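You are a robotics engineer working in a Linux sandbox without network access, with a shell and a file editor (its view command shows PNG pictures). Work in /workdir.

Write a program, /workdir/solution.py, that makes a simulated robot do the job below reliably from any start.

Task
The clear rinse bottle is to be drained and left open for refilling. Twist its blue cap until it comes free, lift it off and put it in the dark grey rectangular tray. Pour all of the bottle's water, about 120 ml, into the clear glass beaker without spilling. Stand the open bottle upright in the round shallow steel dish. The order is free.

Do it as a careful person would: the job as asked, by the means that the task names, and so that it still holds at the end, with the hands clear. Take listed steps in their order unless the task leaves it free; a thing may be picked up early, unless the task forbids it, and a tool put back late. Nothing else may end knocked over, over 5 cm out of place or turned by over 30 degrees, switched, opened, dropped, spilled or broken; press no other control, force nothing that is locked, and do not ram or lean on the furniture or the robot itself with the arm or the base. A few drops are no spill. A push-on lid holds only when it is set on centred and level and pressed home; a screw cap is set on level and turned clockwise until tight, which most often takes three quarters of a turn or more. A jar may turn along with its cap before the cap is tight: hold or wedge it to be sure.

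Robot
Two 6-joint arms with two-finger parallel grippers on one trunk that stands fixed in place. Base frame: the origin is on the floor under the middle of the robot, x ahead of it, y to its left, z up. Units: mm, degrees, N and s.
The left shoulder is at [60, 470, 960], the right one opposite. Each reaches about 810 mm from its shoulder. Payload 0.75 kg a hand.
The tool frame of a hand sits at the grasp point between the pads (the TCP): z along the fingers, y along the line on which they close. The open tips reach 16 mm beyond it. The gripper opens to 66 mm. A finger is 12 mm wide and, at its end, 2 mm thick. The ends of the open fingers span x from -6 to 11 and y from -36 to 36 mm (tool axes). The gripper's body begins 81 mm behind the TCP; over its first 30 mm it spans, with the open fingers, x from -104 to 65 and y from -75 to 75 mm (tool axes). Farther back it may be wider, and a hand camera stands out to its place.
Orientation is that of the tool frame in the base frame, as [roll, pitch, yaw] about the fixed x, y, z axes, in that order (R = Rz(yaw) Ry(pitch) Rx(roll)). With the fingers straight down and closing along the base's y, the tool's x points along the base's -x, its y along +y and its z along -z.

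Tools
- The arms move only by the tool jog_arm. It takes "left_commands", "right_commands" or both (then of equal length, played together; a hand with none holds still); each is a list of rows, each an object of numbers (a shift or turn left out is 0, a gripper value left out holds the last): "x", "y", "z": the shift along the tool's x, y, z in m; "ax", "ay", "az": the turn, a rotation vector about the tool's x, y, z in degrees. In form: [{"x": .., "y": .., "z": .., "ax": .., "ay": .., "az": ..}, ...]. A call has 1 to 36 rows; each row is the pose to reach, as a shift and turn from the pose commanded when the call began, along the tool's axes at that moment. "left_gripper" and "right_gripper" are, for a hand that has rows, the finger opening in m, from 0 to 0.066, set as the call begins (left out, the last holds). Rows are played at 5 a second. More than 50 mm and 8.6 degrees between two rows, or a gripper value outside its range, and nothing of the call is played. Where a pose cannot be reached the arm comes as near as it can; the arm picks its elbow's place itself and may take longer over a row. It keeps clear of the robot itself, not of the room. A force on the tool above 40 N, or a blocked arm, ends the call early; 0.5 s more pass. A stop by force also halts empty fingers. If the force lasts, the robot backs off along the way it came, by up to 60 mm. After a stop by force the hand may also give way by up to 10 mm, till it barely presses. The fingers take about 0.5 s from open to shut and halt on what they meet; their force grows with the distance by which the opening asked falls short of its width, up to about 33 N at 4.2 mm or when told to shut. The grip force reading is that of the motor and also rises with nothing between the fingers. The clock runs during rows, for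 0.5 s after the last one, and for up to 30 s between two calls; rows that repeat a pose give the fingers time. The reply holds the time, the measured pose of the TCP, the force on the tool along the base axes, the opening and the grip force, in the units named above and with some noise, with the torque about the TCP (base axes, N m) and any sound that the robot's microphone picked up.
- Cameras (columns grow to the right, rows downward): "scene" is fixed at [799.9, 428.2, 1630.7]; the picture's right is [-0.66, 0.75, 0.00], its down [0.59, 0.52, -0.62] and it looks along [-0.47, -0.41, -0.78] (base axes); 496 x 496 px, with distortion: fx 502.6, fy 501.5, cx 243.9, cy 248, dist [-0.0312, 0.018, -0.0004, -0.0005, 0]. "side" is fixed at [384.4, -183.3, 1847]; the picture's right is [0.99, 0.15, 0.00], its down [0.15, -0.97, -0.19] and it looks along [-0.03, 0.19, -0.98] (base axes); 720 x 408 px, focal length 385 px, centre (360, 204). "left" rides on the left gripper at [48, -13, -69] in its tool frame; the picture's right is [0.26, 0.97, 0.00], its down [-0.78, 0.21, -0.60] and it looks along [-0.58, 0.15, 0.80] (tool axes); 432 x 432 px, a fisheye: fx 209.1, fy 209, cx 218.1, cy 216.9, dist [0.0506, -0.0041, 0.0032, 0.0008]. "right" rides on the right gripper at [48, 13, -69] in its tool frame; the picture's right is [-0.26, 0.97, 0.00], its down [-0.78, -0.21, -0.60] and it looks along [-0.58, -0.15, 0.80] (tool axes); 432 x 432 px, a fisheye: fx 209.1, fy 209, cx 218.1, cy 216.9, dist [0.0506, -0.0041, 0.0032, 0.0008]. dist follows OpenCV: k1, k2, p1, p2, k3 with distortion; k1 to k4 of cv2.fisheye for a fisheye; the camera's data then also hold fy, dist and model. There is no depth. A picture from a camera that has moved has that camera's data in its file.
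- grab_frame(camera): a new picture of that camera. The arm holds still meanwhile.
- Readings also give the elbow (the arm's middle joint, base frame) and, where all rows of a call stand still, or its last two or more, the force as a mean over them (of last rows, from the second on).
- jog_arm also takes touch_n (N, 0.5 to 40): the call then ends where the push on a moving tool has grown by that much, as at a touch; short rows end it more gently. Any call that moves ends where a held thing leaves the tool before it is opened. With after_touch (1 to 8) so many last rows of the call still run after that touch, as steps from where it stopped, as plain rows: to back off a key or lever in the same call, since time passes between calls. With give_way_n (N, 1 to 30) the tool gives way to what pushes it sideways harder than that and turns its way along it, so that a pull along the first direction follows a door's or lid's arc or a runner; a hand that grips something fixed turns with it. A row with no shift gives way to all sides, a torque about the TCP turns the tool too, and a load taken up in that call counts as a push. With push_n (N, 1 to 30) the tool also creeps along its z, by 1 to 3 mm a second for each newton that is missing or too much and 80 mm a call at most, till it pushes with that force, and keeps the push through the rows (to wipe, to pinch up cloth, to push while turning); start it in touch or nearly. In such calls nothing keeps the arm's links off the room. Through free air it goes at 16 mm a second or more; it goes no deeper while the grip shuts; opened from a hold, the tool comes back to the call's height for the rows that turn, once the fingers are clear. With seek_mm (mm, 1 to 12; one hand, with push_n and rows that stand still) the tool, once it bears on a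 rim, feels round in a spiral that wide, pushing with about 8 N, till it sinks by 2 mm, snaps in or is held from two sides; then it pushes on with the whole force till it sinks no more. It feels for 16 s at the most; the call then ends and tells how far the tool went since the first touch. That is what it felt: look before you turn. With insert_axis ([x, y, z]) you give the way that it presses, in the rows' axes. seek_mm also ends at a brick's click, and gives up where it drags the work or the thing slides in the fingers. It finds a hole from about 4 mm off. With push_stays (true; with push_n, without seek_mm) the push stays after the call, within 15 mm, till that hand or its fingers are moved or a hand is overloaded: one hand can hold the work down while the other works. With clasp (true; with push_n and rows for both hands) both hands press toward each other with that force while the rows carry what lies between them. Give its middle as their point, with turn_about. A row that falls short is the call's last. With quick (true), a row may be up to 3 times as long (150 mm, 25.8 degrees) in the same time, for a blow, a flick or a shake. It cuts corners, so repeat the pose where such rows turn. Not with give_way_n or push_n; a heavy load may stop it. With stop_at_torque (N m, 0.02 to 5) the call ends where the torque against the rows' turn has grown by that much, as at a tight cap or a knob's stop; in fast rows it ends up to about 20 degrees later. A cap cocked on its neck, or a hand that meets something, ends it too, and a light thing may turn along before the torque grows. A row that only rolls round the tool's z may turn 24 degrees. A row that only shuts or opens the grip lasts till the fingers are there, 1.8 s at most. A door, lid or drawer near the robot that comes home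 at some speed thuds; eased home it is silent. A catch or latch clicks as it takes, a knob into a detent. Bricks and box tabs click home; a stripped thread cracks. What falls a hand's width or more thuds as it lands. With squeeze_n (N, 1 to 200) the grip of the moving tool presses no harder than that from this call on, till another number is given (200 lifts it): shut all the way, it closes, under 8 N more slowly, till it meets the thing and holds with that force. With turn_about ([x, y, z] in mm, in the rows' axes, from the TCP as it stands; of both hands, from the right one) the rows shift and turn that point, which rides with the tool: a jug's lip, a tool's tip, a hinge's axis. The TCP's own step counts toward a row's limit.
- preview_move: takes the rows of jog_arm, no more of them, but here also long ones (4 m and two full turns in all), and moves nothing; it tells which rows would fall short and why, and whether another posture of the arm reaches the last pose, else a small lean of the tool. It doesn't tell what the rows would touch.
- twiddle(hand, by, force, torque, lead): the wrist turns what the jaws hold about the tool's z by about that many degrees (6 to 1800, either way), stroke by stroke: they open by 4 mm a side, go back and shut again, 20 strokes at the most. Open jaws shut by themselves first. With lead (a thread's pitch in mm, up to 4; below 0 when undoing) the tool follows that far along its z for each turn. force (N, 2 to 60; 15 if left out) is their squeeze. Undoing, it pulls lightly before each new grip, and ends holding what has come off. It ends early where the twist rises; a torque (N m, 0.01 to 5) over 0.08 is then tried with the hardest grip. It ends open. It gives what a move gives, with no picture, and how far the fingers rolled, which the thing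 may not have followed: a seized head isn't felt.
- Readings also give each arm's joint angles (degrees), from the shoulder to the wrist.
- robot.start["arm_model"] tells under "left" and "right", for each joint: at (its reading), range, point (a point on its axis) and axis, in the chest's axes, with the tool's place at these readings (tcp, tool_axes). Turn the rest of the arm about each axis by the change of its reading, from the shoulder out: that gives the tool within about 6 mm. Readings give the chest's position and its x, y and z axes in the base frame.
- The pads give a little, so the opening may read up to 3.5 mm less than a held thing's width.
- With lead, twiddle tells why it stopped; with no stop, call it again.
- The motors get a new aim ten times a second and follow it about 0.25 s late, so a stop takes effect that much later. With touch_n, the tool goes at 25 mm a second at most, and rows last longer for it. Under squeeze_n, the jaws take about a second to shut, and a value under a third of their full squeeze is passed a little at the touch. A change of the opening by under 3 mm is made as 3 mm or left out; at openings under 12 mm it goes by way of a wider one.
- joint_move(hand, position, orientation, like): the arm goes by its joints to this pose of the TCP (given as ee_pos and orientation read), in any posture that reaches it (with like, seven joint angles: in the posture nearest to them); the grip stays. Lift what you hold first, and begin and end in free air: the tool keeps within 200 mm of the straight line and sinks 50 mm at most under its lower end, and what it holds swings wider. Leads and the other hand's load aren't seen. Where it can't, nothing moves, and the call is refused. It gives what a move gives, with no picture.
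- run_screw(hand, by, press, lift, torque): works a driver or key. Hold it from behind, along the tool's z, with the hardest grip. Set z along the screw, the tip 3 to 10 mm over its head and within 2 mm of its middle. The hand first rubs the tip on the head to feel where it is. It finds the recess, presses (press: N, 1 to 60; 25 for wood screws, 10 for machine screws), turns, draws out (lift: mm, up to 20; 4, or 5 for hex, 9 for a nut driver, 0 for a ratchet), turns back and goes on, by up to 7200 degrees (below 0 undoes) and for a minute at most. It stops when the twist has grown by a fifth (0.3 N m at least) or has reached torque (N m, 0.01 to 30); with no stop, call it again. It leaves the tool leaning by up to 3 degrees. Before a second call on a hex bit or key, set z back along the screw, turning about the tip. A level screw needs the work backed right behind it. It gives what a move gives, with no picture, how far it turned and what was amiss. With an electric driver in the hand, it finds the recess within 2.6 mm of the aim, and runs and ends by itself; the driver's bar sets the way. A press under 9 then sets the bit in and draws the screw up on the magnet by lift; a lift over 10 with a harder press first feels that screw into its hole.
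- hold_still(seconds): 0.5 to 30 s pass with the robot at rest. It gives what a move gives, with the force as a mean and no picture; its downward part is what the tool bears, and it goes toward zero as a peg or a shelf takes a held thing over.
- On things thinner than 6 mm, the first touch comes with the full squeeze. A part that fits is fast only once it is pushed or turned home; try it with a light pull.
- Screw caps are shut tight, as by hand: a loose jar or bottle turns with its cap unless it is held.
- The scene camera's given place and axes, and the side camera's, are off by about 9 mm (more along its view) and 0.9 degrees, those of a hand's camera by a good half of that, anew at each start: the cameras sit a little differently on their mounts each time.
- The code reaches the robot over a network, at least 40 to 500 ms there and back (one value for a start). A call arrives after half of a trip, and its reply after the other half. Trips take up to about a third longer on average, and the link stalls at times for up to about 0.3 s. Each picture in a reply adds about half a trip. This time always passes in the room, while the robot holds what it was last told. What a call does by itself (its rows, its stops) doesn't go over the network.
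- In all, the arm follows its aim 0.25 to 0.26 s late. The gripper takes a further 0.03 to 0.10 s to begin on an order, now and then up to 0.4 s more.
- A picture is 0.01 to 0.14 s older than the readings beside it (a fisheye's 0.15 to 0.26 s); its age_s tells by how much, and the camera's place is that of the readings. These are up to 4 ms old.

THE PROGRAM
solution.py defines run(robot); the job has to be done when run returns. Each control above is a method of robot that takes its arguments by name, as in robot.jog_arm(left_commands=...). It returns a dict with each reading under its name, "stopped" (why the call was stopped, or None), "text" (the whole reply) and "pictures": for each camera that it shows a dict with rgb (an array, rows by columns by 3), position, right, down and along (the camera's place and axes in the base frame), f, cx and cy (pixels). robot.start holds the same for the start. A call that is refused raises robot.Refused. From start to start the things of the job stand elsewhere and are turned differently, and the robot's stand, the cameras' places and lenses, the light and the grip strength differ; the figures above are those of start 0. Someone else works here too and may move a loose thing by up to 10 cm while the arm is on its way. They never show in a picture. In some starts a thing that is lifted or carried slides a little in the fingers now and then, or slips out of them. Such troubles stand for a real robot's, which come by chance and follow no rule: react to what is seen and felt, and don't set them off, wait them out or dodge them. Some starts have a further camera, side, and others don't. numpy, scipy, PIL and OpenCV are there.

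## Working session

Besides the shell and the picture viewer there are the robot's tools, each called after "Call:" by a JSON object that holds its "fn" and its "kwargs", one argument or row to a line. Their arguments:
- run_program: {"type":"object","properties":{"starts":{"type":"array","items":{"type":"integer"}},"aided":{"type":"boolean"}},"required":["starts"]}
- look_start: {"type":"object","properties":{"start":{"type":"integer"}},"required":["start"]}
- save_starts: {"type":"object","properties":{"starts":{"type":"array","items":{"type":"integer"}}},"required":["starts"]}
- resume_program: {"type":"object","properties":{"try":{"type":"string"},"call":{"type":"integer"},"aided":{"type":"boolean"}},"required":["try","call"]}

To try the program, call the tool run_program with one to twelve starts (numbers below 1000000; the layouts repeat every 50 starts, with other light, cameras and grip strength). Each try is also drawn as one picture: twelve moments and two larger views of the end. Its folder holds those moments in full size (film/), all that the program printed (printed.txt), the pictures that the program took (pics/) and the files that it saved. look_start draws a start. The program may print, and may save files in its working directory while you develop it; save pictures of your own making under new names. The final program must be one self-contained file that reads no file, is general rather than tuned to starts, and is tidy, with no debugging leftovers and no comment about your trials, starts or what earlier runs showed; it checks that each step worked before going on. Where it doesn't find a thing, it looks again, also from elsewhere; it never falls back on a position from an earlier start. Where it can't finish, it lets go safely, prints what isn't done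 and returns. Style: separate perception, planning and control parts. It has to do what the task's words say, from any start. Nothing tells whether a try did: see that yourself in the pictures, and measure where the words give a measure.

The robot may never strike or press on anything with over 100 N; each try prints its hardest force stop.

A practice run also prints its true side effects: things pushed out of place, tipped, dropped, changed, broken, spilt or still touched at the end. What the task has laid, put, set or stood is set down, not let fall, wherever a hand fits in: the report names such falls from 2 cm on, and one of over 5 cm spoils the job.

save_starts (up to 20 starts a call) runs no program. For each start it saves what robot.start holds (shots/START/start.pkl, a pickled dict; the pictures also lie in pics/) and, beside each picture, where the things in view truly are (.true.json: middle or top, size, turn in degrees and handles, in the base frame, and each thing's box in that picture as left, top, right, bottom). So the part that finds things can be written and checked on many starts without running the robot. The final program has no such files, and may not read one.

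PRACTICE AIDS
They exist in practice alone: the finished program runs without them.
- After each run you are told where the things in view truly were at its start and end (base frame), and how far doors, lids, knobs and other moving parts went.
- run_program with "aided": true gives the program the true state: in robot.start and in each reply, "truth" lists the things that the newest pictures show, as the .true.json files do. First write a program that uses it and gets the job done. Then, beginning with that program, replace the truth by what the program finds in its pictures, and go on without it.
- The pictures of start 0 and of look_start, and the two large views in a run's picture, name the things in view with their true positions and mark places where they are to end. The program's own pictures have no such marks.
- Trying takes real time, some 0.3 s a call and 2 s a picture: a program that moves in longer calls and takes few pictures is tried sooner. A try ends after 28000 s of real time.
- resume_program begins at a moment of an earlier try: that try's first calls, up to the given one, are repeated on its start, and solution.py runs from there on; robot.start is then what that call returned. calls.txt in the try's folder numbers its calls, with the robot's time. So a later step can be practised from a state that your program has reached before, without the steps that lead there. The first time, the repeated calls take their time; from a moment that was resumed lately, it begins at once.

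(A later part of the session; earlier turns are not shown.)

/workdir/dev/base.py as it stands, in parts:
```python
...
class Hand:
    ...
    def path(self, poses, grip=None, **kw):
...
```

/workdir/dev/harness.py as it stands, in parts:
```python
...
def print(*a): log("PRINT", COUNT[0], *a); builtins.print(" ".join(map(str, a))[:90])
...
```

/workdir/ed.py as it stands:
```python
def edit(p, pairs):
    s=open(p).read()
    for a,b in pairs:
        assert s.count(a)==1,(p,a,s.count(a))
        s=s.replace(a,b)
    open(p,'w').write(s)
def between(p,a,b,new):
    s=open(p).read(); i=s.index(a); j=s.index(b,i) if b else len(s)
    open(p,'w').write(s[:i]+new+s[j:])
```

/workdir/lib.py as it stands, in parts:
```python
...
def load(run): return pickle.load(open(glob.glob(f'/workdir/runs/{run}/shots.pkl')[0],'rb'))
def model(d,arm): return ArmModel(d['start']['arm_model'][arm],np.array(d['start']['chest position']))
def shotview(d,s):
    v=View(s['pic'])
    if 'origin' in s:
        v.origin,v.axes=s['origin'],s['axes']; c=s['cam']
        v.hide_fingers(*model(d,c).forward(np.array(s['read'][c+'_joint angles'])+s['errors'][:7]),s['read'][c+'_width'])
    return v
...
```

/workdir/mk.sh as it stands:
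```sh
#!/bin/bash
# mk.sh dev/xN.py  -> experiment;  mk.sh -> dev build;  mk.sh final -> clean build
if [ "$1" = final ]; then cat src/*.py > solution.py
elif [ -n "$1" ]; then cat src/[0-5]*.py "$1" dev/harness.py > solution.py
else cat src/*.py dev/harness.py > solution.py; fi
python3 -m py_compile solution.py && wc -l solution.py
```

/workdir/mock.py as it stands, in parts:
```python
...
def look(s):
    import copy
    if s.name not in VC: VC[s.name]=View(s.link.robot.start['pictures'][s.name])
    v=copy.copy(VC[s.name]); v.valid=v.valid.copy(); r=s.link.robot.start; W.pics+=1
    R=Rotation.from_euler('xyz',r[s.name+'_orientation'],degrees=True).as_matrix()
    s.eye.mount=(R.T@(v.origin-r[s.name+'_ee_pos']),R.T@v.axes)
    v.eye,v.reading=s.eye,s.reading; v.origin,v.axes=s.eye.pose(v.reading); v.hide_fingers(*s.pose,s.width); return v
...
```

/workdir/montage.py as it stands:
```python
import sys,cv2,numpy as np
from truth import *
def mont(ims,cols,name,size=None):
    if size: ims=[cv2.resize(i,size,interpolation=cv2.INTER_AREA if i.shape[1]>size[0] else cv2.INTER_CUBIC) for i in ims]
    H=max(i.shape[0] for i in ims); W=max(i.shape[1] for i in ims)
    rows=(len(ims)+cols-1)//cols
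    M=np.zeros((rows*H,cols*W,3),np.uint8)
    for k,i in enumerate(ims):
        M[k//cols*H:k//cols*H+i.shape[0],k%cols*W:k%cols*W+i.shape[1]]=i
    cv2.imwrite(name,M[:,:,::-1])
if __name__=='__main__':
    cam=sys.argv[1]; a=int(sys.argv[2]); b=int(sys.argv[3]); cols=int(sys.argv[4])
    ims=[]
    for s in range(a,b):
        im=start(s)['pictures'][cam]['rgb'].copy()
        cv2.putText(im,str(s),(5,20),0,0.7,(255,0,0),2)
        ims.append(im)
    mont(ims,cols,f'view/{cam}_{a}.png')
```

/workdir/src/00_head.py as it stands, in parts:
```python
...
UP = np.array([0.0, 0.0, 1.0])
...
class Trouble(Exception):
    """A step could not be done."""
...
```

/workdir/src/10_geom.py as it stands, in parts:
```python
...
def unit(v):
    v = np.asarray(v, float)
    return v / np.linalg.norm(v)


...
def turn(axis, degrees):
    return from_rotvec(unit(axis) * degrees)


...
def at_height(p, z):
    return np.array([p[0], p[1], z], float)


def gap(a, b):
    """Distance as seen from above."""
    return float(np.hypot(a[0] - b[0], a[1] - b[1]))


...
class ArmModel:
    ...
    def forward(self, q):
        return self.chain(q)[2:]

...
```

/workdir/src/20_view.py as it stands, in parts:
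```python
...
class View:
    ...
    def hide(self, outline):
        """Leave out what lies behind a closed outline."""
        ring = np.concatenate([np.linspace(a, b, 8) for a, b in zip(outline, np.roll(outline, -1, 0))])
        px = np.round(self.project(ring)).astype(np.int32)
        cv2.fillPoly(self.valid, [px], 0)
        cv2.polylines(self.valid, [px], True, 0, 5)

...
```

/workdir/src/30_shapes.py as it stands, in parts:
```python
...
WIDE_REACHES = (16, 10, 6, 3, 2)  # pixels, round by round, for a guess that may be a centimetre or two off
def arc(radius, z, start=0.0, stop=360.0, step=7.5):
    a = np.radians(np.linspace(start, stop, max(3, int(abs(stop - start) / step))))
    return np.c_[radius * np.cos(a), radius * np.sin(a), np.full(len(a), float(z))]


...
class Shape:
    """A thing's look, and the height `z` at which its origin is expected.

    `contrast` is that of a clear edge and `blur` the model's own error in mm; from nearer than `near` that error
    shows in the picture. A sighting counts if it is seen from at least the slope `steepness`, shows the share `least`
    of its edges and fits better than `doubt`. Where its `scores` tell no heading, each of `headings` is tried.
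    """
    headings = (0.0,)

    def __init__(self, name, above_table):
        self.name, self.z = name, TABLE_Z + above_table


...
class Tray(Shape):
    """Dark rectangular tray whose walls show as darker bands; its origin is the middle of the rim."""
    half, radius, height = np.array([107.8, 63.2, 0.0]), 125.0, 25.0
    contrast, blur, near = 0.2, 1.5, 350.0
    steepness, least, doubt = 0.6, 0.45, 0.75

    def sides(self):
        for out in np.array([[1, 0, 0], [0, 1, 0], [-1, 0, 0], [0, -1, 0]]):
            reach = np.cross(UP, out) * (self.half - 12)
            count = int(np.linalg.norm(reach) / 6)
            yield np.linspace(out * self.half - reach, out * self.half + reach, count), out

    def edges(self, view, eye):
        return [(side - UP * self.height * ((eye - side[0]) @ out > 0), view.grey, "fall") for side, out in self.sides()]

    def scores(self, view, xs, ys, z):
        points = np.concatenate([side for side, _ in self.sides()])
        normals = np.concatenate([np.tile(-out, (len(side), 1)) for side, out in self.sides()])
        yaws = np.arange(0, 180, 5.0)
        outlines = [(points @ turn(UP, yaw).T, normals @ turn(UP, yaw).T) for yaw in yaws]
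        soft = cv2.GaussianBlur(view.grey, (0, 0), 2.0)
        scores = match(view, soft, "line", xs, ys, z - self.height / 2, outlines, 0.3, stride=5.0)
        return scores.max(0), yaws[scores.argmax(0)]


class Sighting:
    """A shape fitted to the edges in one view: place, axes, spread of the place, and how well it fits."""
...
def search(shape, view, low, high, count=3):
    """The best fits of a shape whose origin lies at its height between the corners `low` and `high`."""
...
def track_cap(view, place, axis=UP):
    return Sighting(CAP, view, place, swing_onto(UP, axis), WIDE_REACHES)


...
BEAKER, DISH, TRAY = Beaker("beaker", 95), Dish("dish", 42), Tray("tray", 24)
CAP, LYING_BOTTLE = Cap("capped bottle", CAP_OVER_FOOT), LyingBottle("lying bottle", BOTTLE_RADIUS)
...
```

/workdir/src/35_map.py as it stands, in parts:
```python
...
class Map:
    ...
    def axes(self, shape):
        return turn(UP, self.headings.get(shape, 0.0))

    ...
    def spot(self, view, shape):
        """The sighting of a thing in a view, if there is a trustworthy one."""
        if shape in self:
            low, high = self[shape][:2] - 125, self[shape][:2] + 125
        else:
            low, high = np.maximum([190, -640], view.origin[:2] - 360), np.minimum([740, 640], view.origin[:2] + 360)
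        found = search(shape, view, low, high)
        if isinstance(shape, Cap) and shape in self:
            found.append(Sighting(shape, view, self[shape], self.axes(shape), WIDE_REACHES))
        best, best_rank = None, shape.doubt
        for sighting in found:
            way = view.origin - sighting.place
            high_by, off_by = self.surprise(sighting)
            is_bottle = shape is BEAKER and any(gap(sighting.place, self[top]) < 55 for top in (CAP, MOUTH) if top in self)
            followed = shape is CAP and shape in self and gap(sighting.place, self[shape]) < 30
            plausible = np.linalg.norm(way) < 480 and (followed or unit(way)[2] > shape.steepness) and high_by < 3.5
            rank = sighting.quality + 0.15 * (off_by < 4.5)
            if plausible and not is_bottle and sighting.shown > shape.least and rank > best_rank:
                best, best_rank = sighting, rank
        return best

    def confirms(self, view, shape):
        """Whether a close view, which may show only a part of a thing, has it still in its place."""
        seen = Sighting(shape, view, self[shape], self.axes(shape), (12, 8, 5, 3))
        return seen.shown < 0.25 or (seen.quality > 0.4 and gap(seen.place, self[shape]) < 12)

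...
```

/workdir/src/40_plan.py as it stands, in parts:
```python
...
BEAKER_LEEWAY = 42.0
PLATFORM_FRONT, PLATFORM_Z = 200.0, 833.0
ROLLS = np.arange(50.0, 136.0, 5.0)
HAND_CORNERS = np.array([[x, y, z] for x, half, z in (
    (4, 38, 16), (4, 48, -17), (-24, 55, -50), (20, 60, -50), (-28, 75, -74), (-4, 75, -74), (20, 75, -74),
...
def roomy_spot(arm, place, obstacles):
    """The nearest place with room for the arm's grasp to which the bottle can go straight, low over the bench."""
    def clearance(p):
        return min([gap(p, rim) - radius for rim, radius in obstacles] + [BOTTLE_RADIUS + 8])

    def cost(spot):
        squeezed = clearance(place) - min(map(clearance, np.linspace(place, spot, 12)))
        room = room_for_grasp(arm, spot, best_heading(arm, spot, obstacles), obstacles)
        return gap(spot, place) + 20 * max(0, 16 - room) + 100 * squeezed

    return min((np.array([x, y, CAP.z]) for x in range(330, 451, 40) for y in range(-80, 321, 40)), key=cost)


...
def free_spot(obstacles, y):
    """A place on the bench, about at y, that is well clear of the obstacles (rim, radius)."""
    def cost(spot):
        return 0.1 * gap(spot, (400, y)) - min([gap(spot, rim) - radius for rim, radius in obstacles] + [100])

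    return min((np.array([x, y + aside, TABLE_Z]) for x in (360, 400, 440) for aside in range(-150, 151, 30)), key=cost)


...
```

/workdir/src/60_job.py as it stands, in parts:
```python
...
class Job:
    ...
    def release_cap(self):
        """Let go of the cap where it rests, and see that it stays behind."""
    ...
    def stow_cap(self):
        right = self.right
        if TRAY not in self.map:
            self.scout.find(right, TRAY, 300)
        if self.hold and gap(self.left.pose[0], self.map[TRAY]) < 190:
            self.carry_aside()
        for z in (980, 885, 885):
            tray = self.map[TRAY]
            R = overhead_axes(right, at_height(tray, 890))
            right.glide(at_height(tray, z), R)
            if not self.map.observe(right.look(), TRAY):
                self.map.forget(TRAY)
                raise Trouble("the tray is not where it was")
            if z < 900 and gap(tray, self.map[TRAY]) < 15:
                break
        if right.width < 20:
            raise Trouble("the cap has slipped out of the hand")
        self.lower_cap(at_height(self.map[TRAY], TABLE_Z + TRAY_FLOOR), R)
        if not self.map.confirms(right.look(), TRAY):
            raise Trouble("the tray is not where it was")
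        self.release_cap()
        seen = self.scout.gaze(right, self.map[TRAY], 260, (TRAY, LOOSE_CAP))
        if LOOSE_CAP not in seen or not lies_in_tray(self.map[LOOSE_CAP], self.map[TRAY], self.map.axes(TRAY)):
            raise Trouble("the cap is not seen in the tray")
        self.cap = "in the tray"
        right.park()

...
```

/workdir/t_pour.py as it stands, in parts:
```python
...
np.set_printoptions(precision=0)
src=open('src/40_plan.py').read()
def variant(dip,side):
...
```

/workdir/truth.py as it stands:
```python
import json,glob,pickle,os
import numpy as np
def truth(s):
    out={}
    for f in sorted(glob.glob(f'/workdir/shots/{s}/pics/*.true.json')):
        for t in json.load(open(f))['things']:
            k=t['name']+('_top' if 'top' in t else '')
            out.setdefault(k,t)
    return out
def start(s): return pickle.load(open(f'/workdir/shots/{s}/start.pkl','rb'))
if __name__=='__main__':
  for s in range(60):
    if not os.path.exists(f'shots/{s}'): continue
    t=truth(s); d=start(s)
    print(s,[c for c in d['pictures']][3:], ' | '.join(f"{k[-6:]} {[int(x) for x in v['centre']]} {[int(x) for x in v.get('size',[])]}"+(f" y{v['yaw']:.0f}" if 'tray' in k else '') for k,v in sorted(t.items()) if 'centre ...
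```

View /workdir/view/a.png

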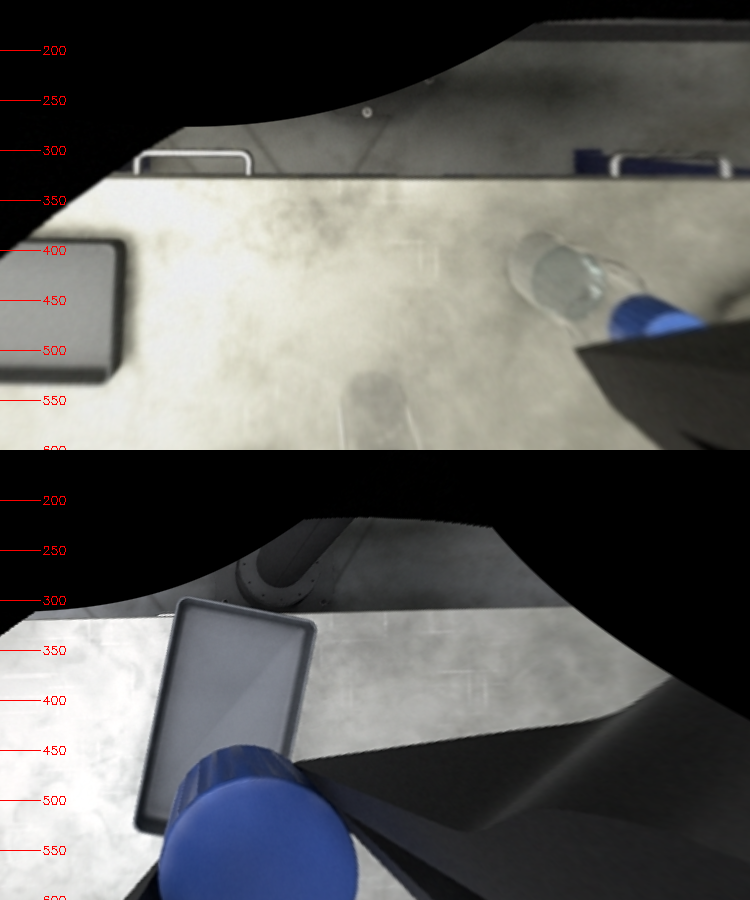

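```bash
cd /workdir && cat > /tmp/e.py <<'EOF'
import sys; sys.path.insert(0, '/workdir')
from ed import edit
edit('src/30_shapes.py', [
('''    of its edges and fits better than `doubt`. Where its `scores` tell no heading, each of `headings` is tried.
    """
    headings = (0.0,)
''', '''    of its edges and fits better than `doubt`, less `credit` where it is expected. Where its `scores` tell no heading,
    each of `headings` is tried.
    """
    headings, credit = (0.0,), 0.15
'''),
("""    steepness, least, doubt = 0.6, 0.45, 0.75

    def sides""", """    steepness, least, doubt, credit = 0.6, 0.45, 0.75, 0.02

    def sides"""),
])
edit('src/35_map.py', [
("        if isinstance(shape, Cap) and shape in self:\n", "        if isinstance(shape, (Cap, Tray)) and shape in self:\n"),
("""            followed = shape is CAP and shape in self and gap(sighting.place, self[shape]) < 30
            plausible = np.linalg.norm(way) < 480 and (followed or unit(way)[2] > shape.steepness) and high_by < 3.5
            rank = sighting.quality + 0.15 * (off_by < 4.5)
""", """            in_place = shape in self and gap(sighting.place, self[shape]) < 30
            steep = unit(way)[2] > shape.steepness or shape is CAP and in_place
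            plausible = np.linalg.norm(way) < 480 and steep and high_by < (5.0 if in_place else 3.5)
            rank = sighting.quality + shape.credit * (off_by < 4.5)
"""),
])
edit('src/40_plan.py', [
("PLATFORM_FRONT, PLATFORM_Z = 200.0, 833.0\n", "PLATFORM_FRONT, PLATFORM_Z = 200.0, 833.0\nSET_DOWN_XS = (370, 410, 450)  # within easy reach, and well behind the bench's front edge\n"),
("for x in range(330, 451, 40) for y", "for x in SET_DOWN_XS for y"),
("for x in (360, 400, 440) for aside", "for x in SET_DOWN_XS for aside"),
("gap(spot, (400, y))", "gap(spot, (SET_DOWN_XS[1], y))"),
])
edit('src/60_job.py', [
("""        if not self.map.confirms(right.look(), TRAY):
            raise Trouble("the tray is not where it was")
        self.release_cap()
        seen""", """        self.release_cap()
        seen"""),
])
EOF
python3 /tmp/e.py && ./mk.sh && export OMP_NUM_THREADS=1 && (python3 mock.py $(seq 0 24) > /tmp/m1.txt 2>&1 & python3 mock.py $(seq 25 49) > /tmp/m2.txt 2>&1; wait); cat /tmp/m1.txt /tmp/m2.txt | cut -c1-160 | tail -20; sed -n 1,200p mock.py
```

```text
1835 solution.py
"""Kinematic dry run: reach, visibility and logic on all layouts.  mock.py [-v] [-m thing] starts"""
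import sys,glob,pickle,builtins,traceback
from truth import truth,start as start_of
for f in sorted(glob.glob('src/*.py')): exec(compile(open(f).read(),f,'exec'))
np.set_printoptions(precision=0,suppress=True,linewidth=200)
args=sys.argv[1:]; V='-v' in args; args=[a for a in args if a!='-v']; MOVE=None
if '-m' in args: i=args.index('-m'); MOVE=args[i+1]; del args[i:i+2]
import os; FIRST_TEST=6; TRACE=os.environ.get('TRACE')
def log(*a):
    if V: builtins.print(*a)
OUT=[]
def print(*a): OUT.append(' '.join(map(str,a)))
class W: pass
class Robot:
    class Refused(Exception): pass
    def __init__(s,n): s.start=start_of(n)
    def hold_still(s,**k): return {}
    def grab_frame(s,camera): return {'pictures':{camera:s.start['pictures'][camera]}}
def setq(arm,q):
    arm.link.readings[arm.name+'_joint angles']=list(q-arm.eye.errors[:7]); p,R=arm.pose
    for n,(a,loc,ax) in list(W.held.items()):
        if a is arm: W.pos[n]=p+R@loc; W.axis[n]=R@ax
    if W.capped: W.pos['cap']=W.pos['mouth']-6.5*W.axis['mouth']
    pts=p+HAND_CORNERS@R.T
    if 'mouth' in W.held and W.held['mouth'][0] is arm and W.job.hold: pts=np.vstack([pts,p+W.job.hold.surface()@R.T])
    b=W.pos['beaker']
    if W.step not in ('move_beaker',): note('beaker',np.hypot(np.maximum(np.hypot(*(pts-b)[:,:2].T)-35,0),np.maximum(pts[:,2]-b[2],0)).min())
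    hp=p+HAND_CORNERS@R.T
    note('table',hp[:,2].min()-780); note('plat',np.maximum(pts[:,0]-200,pts[:,2]-833).min())
    other=W.job.left if arm is W.job.right else W.job.right; p2,R2=other.pose
    if W.step!='unscrew':
        o=np.vstack([p2+HAND_CORNERS@R2.T]+([p2+W.job.hold.surface()@R2.T] if other is W.job.left and W.job.hold else []))
        if W.step!='stow_cap' or arm.pose[0][1]<-230: note('hands',np.linalg.norm(pts[:,None]-o[None],axis=2).min())
    if 'mouth' not in W.held and W.step not in('take_bottle','stand_bottle'):
        m=W.pos['mouth']; note('bottle',np.hypot(np.maximum(np.hypot(*(hp-m)[:,:2].T)-35,0),np.maximum(hp[:,2]-m[2]-6,0)).min())
    if not W.poured and not W.capped and 'mouth' in W.held and angle_between(W.axis['mouth'],UP)>62 and gap(W.pos['mouth'],b)>30: note('SPILL',0)
    own,held=arm.model.torques(arm.joints); note('weak',100*(11.45-own[1]-0.77*arm.load*held[1]))
    if angle_between(W.axis['mouth'],UP)>120: W.poured=True
def note(k,v):
    if v<W.clear.get(k,(1e9,))[0]: W.clear[k]=(round(float(v)),W.step,W.line)
def follow(s,postures,step=25,spin=6,learn=True):
    W.line=s.name[0]+':'+'>'.join(f.name for f in traceback.extract_stack() if f.filename.startswith('src/') )[8:]+str([f.lineno for f in traceback.extract_stack() if '60_' in f.filename][-1]); q0=s.joints; path=s.thread(postures,20,6); W.calls+=1
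    for a,b in zip([q0]+list(path),path):
        if b[1]-a[1]<-0.15 and b[3]-a[3]>0.15: note('retract',a[3]-s.model.crank)
        setq(s,b)
        if V and W.step==TRACE: builtins.print('   ',s.name,b,s.pose[0],round(angle_between(W.axis['mouth'],UP)))
    s.aim=s.reading
Arm.trace=follow
def aim_at(s,q): follow(s,[q])
Arm.aim_at=aim_at
def lower(s,p,R,start=10): s.glide(p+UP*start,R); s.glide(p,R)
Arm.lower=lower
def grip(s,w,squeeze=200):
    p,R=s.pose; got=w
    if w>0:
        for n in [n for n,h in W.held.items() if h[0] is s]: del W.held[n]
    else:
        for n,c,width,r in (('mouth',W.pos['mouth']-54*W.axis['mouth'],62,30),('cap',W.pos['cap'],45,18),('beaker',W.pos['beaker'],2,42)):
            if np.linalg.norm(c-p)<r:
                got=width
                if n=='cap' and W.capped:
                    W.strokes+=1
                    if W.strokes<7: break
                    W.capped=False
                W.held[n]=(s,(W.pos[n]-p)@R,W.axis[n]@R); break
    s.link.readings[s.name+'_width']=got; return got
Arm.grip=grip
VC={}
def look(s):
    import copy
    if s.name not in VC: VC[s.name]=View(s.link.robot.start['pictures'][s.name])
    v=copy.copy(VC[s.name]); v.valid=v.valid.copy(); r=s.link.robot.start; W.pics+=1
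    R=Rotation.from_euler('xyz',r[s.name+'_orientation'],degrees=True).as_matrix()
    s.eye.mount=(R.T@(v.origin-r[s.name+'_ee_pos']),R.T@v.axes)
    v.eye,v.reading=s.eye,s.reading; v.origin,v.axes=s.eye.pose(v.reading); v.hide_fingers(*s.pose,s.width); return v
Arm.look=look
KEY={Cap:'cap',Beaker:'beaker',Mouth:'mouth',Dish:'dish',Tray:'tray'}
class Sighting:
    def __init__(s,shape,view,place,axes,reaches=None,lean=None):
        n=KEY[type(shape)]; s.shape,s.view,s.place=shape,view,W.pos[n].copy(); s.axes=turn(UP,W.yaw) if n=='tray' else swing_onto(UP,W.axis[n])
        pts=np.vstack([c for c,_,_ in shape.edges(view,(view.origin-s.place)@s.axes)])
        s.shown=view.sees(s.place+pts@s.axes.T).mean(); s.local=(s.place-view.origin)@view.axes; s.spread=np.eye(3); s.quality=0.95 if np.linalg.norm(place-s.place)<25 and s.shown>0.3 else 0.2
def find_mouth(view,place,axis): return Sighting(MOUTH,view,place,None)
def search(shape,view,low,high,count=3):
    if isinstance(shape,LyingCap): return []
    n=KEY[type(shape)]; c=W.pos[n]
    if n=='mouth' and W.capped: return []
    return [Sighting(shape,view,c,None)] if np.all(c[:2]>low) and np.all(c[:2]<high) and abs(c[2]-shape.z)<20 else []
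def adj(s):
    s.spread=np.eye(26+3*len(s.places))*0.01
    if s.records: r=s.records[-1]; s.places[r[2]]=s.linearise(r[:2]+(None,)+r[3:])[0]
Map.adjust=adj
def stream_shows(*a): return False
def cap_shows(view,place): return np.linalg.norm(place-W.pos['cap'])<20
for _n in ("survey","take_bottle","unscrew","stow_cap","pour","stand_bottle","recover","move_beaker","return_beaker","fetch_cap","give_up","find_dish"):
    def wrap_(name):
        f=getattr(Job,name)
        def g(s,*a,**k):
            old=W.step; W.step=name; W.job=s; W.steps.append(name); log('STEP',name)
            trig={'take_bottle':'mouth','stow_cap':'tray','pour':'beaker','stand_bottle':'dish'}.get(name)
            if MOVE and trig==MOVE and not W.moved:
                W.moved=True
                for _ in range(100):
                    c=W.pos[MOVE]+level(rng.uniform(0,360))*rng.uniform(60,100); rad={'mouth':40,'tray':100,'beaker':40,'dish':80}
                    if c[0]>min(W.pos[MOVE][0],300) and all(gap(c,W.pos[o])>rad[o]+rad[MOVE]+10 for o in rad if o!=MOVE and o not in W.held): W.pos[MOVE]=c; break
                if W.capped: W.pos['cap']=W.pos['mouth']-6.5*UP
            try: return f(s,*a,**k)
            finally:
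                if name=='move_beaker': W.step=old
        g.__name__=name; setattr(Job,name,g)
    wrap_(_n)
LIM={'weak':0,'beaker':9,'table':8,'plat':12,'hands':35,'bottle':25,'retract':44,'SPILL':1}
for n in map(int,args or range(50)):
    T={**truth(n+50 if n<10 else n),**truth(n)}; rng=np.random.default_rng(n)
    def c(name,alt,z,d):
        t=T.get(name) or T.get(alt); return at_height((t.get('centre') or t['top']) if t else d,z)
    W.pos=dict(mouth=c('lab bottle','',916,None),cap=c('lab bottle','',909.5,None),beaker=c('lab beaker','',875,None),dish=c('steel parts dish','nut dish_top',822,(400,300)),tray=c('cap tray','cap tray_top',804,(390,-330)))
    W.yaw=T.get('cap tray',{'yaw':0})['yaw']; W.axis={k:UP for k in W.pos}; W.held={}; W.capped=True; W.poured=W.moved=False; W.strokes=W.calls=W.pics=0; W.clear={}; W.step=''; W.steps=[]; OUT.clear(); VC.clear()
    b0=W.pos['beaker'].copy()
    try: run(Robot(n))
    except Exception: OUT.append(traceback.format_exc()[-110:]); log(traceback.format_exc())
    tight={k:v for k,v in W.clear.items() if v[0]<LIM[k]}
    ok=gap(W.pos['cap'],W.pos['tray'])<20 and gap(W.pos['mouth'],W.pos['dish'])<20 and W.poured and gap(W.pos['beaker'],b0)<45+100*(MOVE=='beaker')
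    notes=[o[:110] for o in OUT if not o.startswith('Done')]
    if not ok or tight or notes or V: builtins.print(n,'ok' if ok else 'FAIL',W.calls,W.pics,tight,notes[:3],len(notes),W.pos[MOVE] if MOVE else '')
```

```bash
cd /workdir && export OMP_NUM_THREADS=1 && cat > t_tray2.py <<'EOF'
from lib import *
n=0;qs=[]
for f in sorted(glob.glob('runs/0[23]*_*/shots.pkl')):
    if f[5:8]<'024': continue
    d=pickle.load(open(f,'rb'))
    for s in d['shots']:
        if s['cam']!='right' or s['step'] not in('survey','stow_cap') or 'cap tray' not in s['truth'] or 'origin' not in s: continue
        v=shotview(d,s); t=s['truth']['cap tray']; c=at_height(t['centre'],TRAY.z); way=v.origin-c
        if np.linalg.norm(way)>480 or unit(way)[2]<0.6 or way[2]<100: continue
        if 35<s['read']['right_width']<52:
            p,R=model(d,'right').forward(np.array(s['read']['right_joint angles'])+s['errors'][:7]); cap=track_cap(v,p+R@[2,0,9],-R[:,2])
            for z in (-13,0,13): v.hide(cap.place+arc(24,z,step=30)@cap.axes.T)
        fs=[x for x in search(TRAY,v,c[:2]-125,c[:2]+125) if x.shown>0.45]
        g=Sighting(TRAY,v,c,turn(UP,t['yaw']),WIDE_REACHES)
        if not fs or g.shown<0.45: continue
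        b=max(fs,key=lambda x:x.quality); w=Sighting(TRAY,v,b.place,b.axes,WIDE_REACHES); n+=1; qs.append(max(b.quality,g.quality))
        if gap(b.place,g.place)>6 or max(b.quality,g.quality)<0.85: print(f[5:16],s['n'],s['step'],*[(x.place-c,round(float(x.quality),2),round(float(x.shown),2)) for x in (b,w,g)])
print(n,np.sort(qs)[:10])
EOF
time python3 t_tray2.py | sed 's/array//g; s/  */ /g' | cut -c1-170
```

```text
024_start27 117 stow_cap (([-7.6, -2.1, -1.2]), 0.75, 0.85) (([-7.4, -2.1, -1.6]), 0.75, 0.85) (([-7.5, -2.1, -1.2]), 0.75, 0.85)
024_start27 140 stow_cap (([-6. , -2.1, -1.3]), 0.75, 0.85) (([-5.7, -2.1, -1.7]), 0.77, 0.85) (([-5.8, -2.1, -1.6]), 0.78, 0.85)
024_start27 163 stow_cap (([-6.9, -1.3, -1.1]), 0.78, 0.85) (([-6.8, -1.3, -1.2]), 0.8, 0.85) (([-7.1, -1.2, -0.6]), 0.79, 0.85)
030_start85 13 survey (([2.5, 4.9, 3. ]), 0.83, 0.93) (([2.5, 4.9, 2.9]), 0.84, 0.93) (([2.6, 4.9, 2.9]), 0.84, 0.93)
030_start88 21 survey (([-45.4, 1.2, 9.9]), 0.98, 1.0) (([-45.4, 1.3, 9.9]), 0.98, 1.0) (([1.9, 2.3, 6.6]), 0.23, 0.96)
031_start92 78 stow_cap (([-19.6, 9.8, -2.8]), 0.78, 0.72) (([-7. , 7.5, -1.6]), 1.0, 0.7) (([-7. , 7.5, -1.6]), 1.0, 0.7)
288 [0.7 0.8 0.8 0.8 0.9 0.9 0.9 0.9 0.9 0.9]
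real	2m37.156s
user	2m20.568s
sys	0m16.216s
```

```bash
cd /workdir && cat > pourpics.py <<'EOF'
import sys,glob,cv2,json,numpy as np
from montage import mont
ims=[]
for d in sorted(glob.glob(f'runs/{sys.argv[1]}_start*')):
    calls=[l.split() for l in open(d+'/calls.txt') if l[0].isdigit()]
    names=[c[3] for c in calls]
    grabs=[i for i,n in enumerate(names) if n=='grab_frame']
    last=[k for k,i in enumerate(grabs) if names[i-1]=='hold_still']
    pics=[p for p in sorted(glob.glob(d+'/pics/*.png')) if '/000_' not in p]
    if not last or len(pics)!=len(grabs): print(d,'no pour picture',len(pics),len(grabs)); continue
    im=cv2.imread(pics[last[-1]])[...,::-1][20:240,110:350]
    im=cv2.resize(im,(330,302),interpolation=cv2.INTER_CUBIC).copy(); cv2.putText(im,f"{d.split('start')[1]} waits {len(last)}",(4,16),0,0.5,(255,0,0),2); ims.append(im)
mont(ims,4,'view/a.png')
EOF
python3 pourpics.py 033; ./mk.sh final; md5sum solution.py
```

```text
runs/033_start136 no pour picture 36 36
1733 solution.py
cf2f1f1da27457d920db7dc5238dc362  solution.py
```

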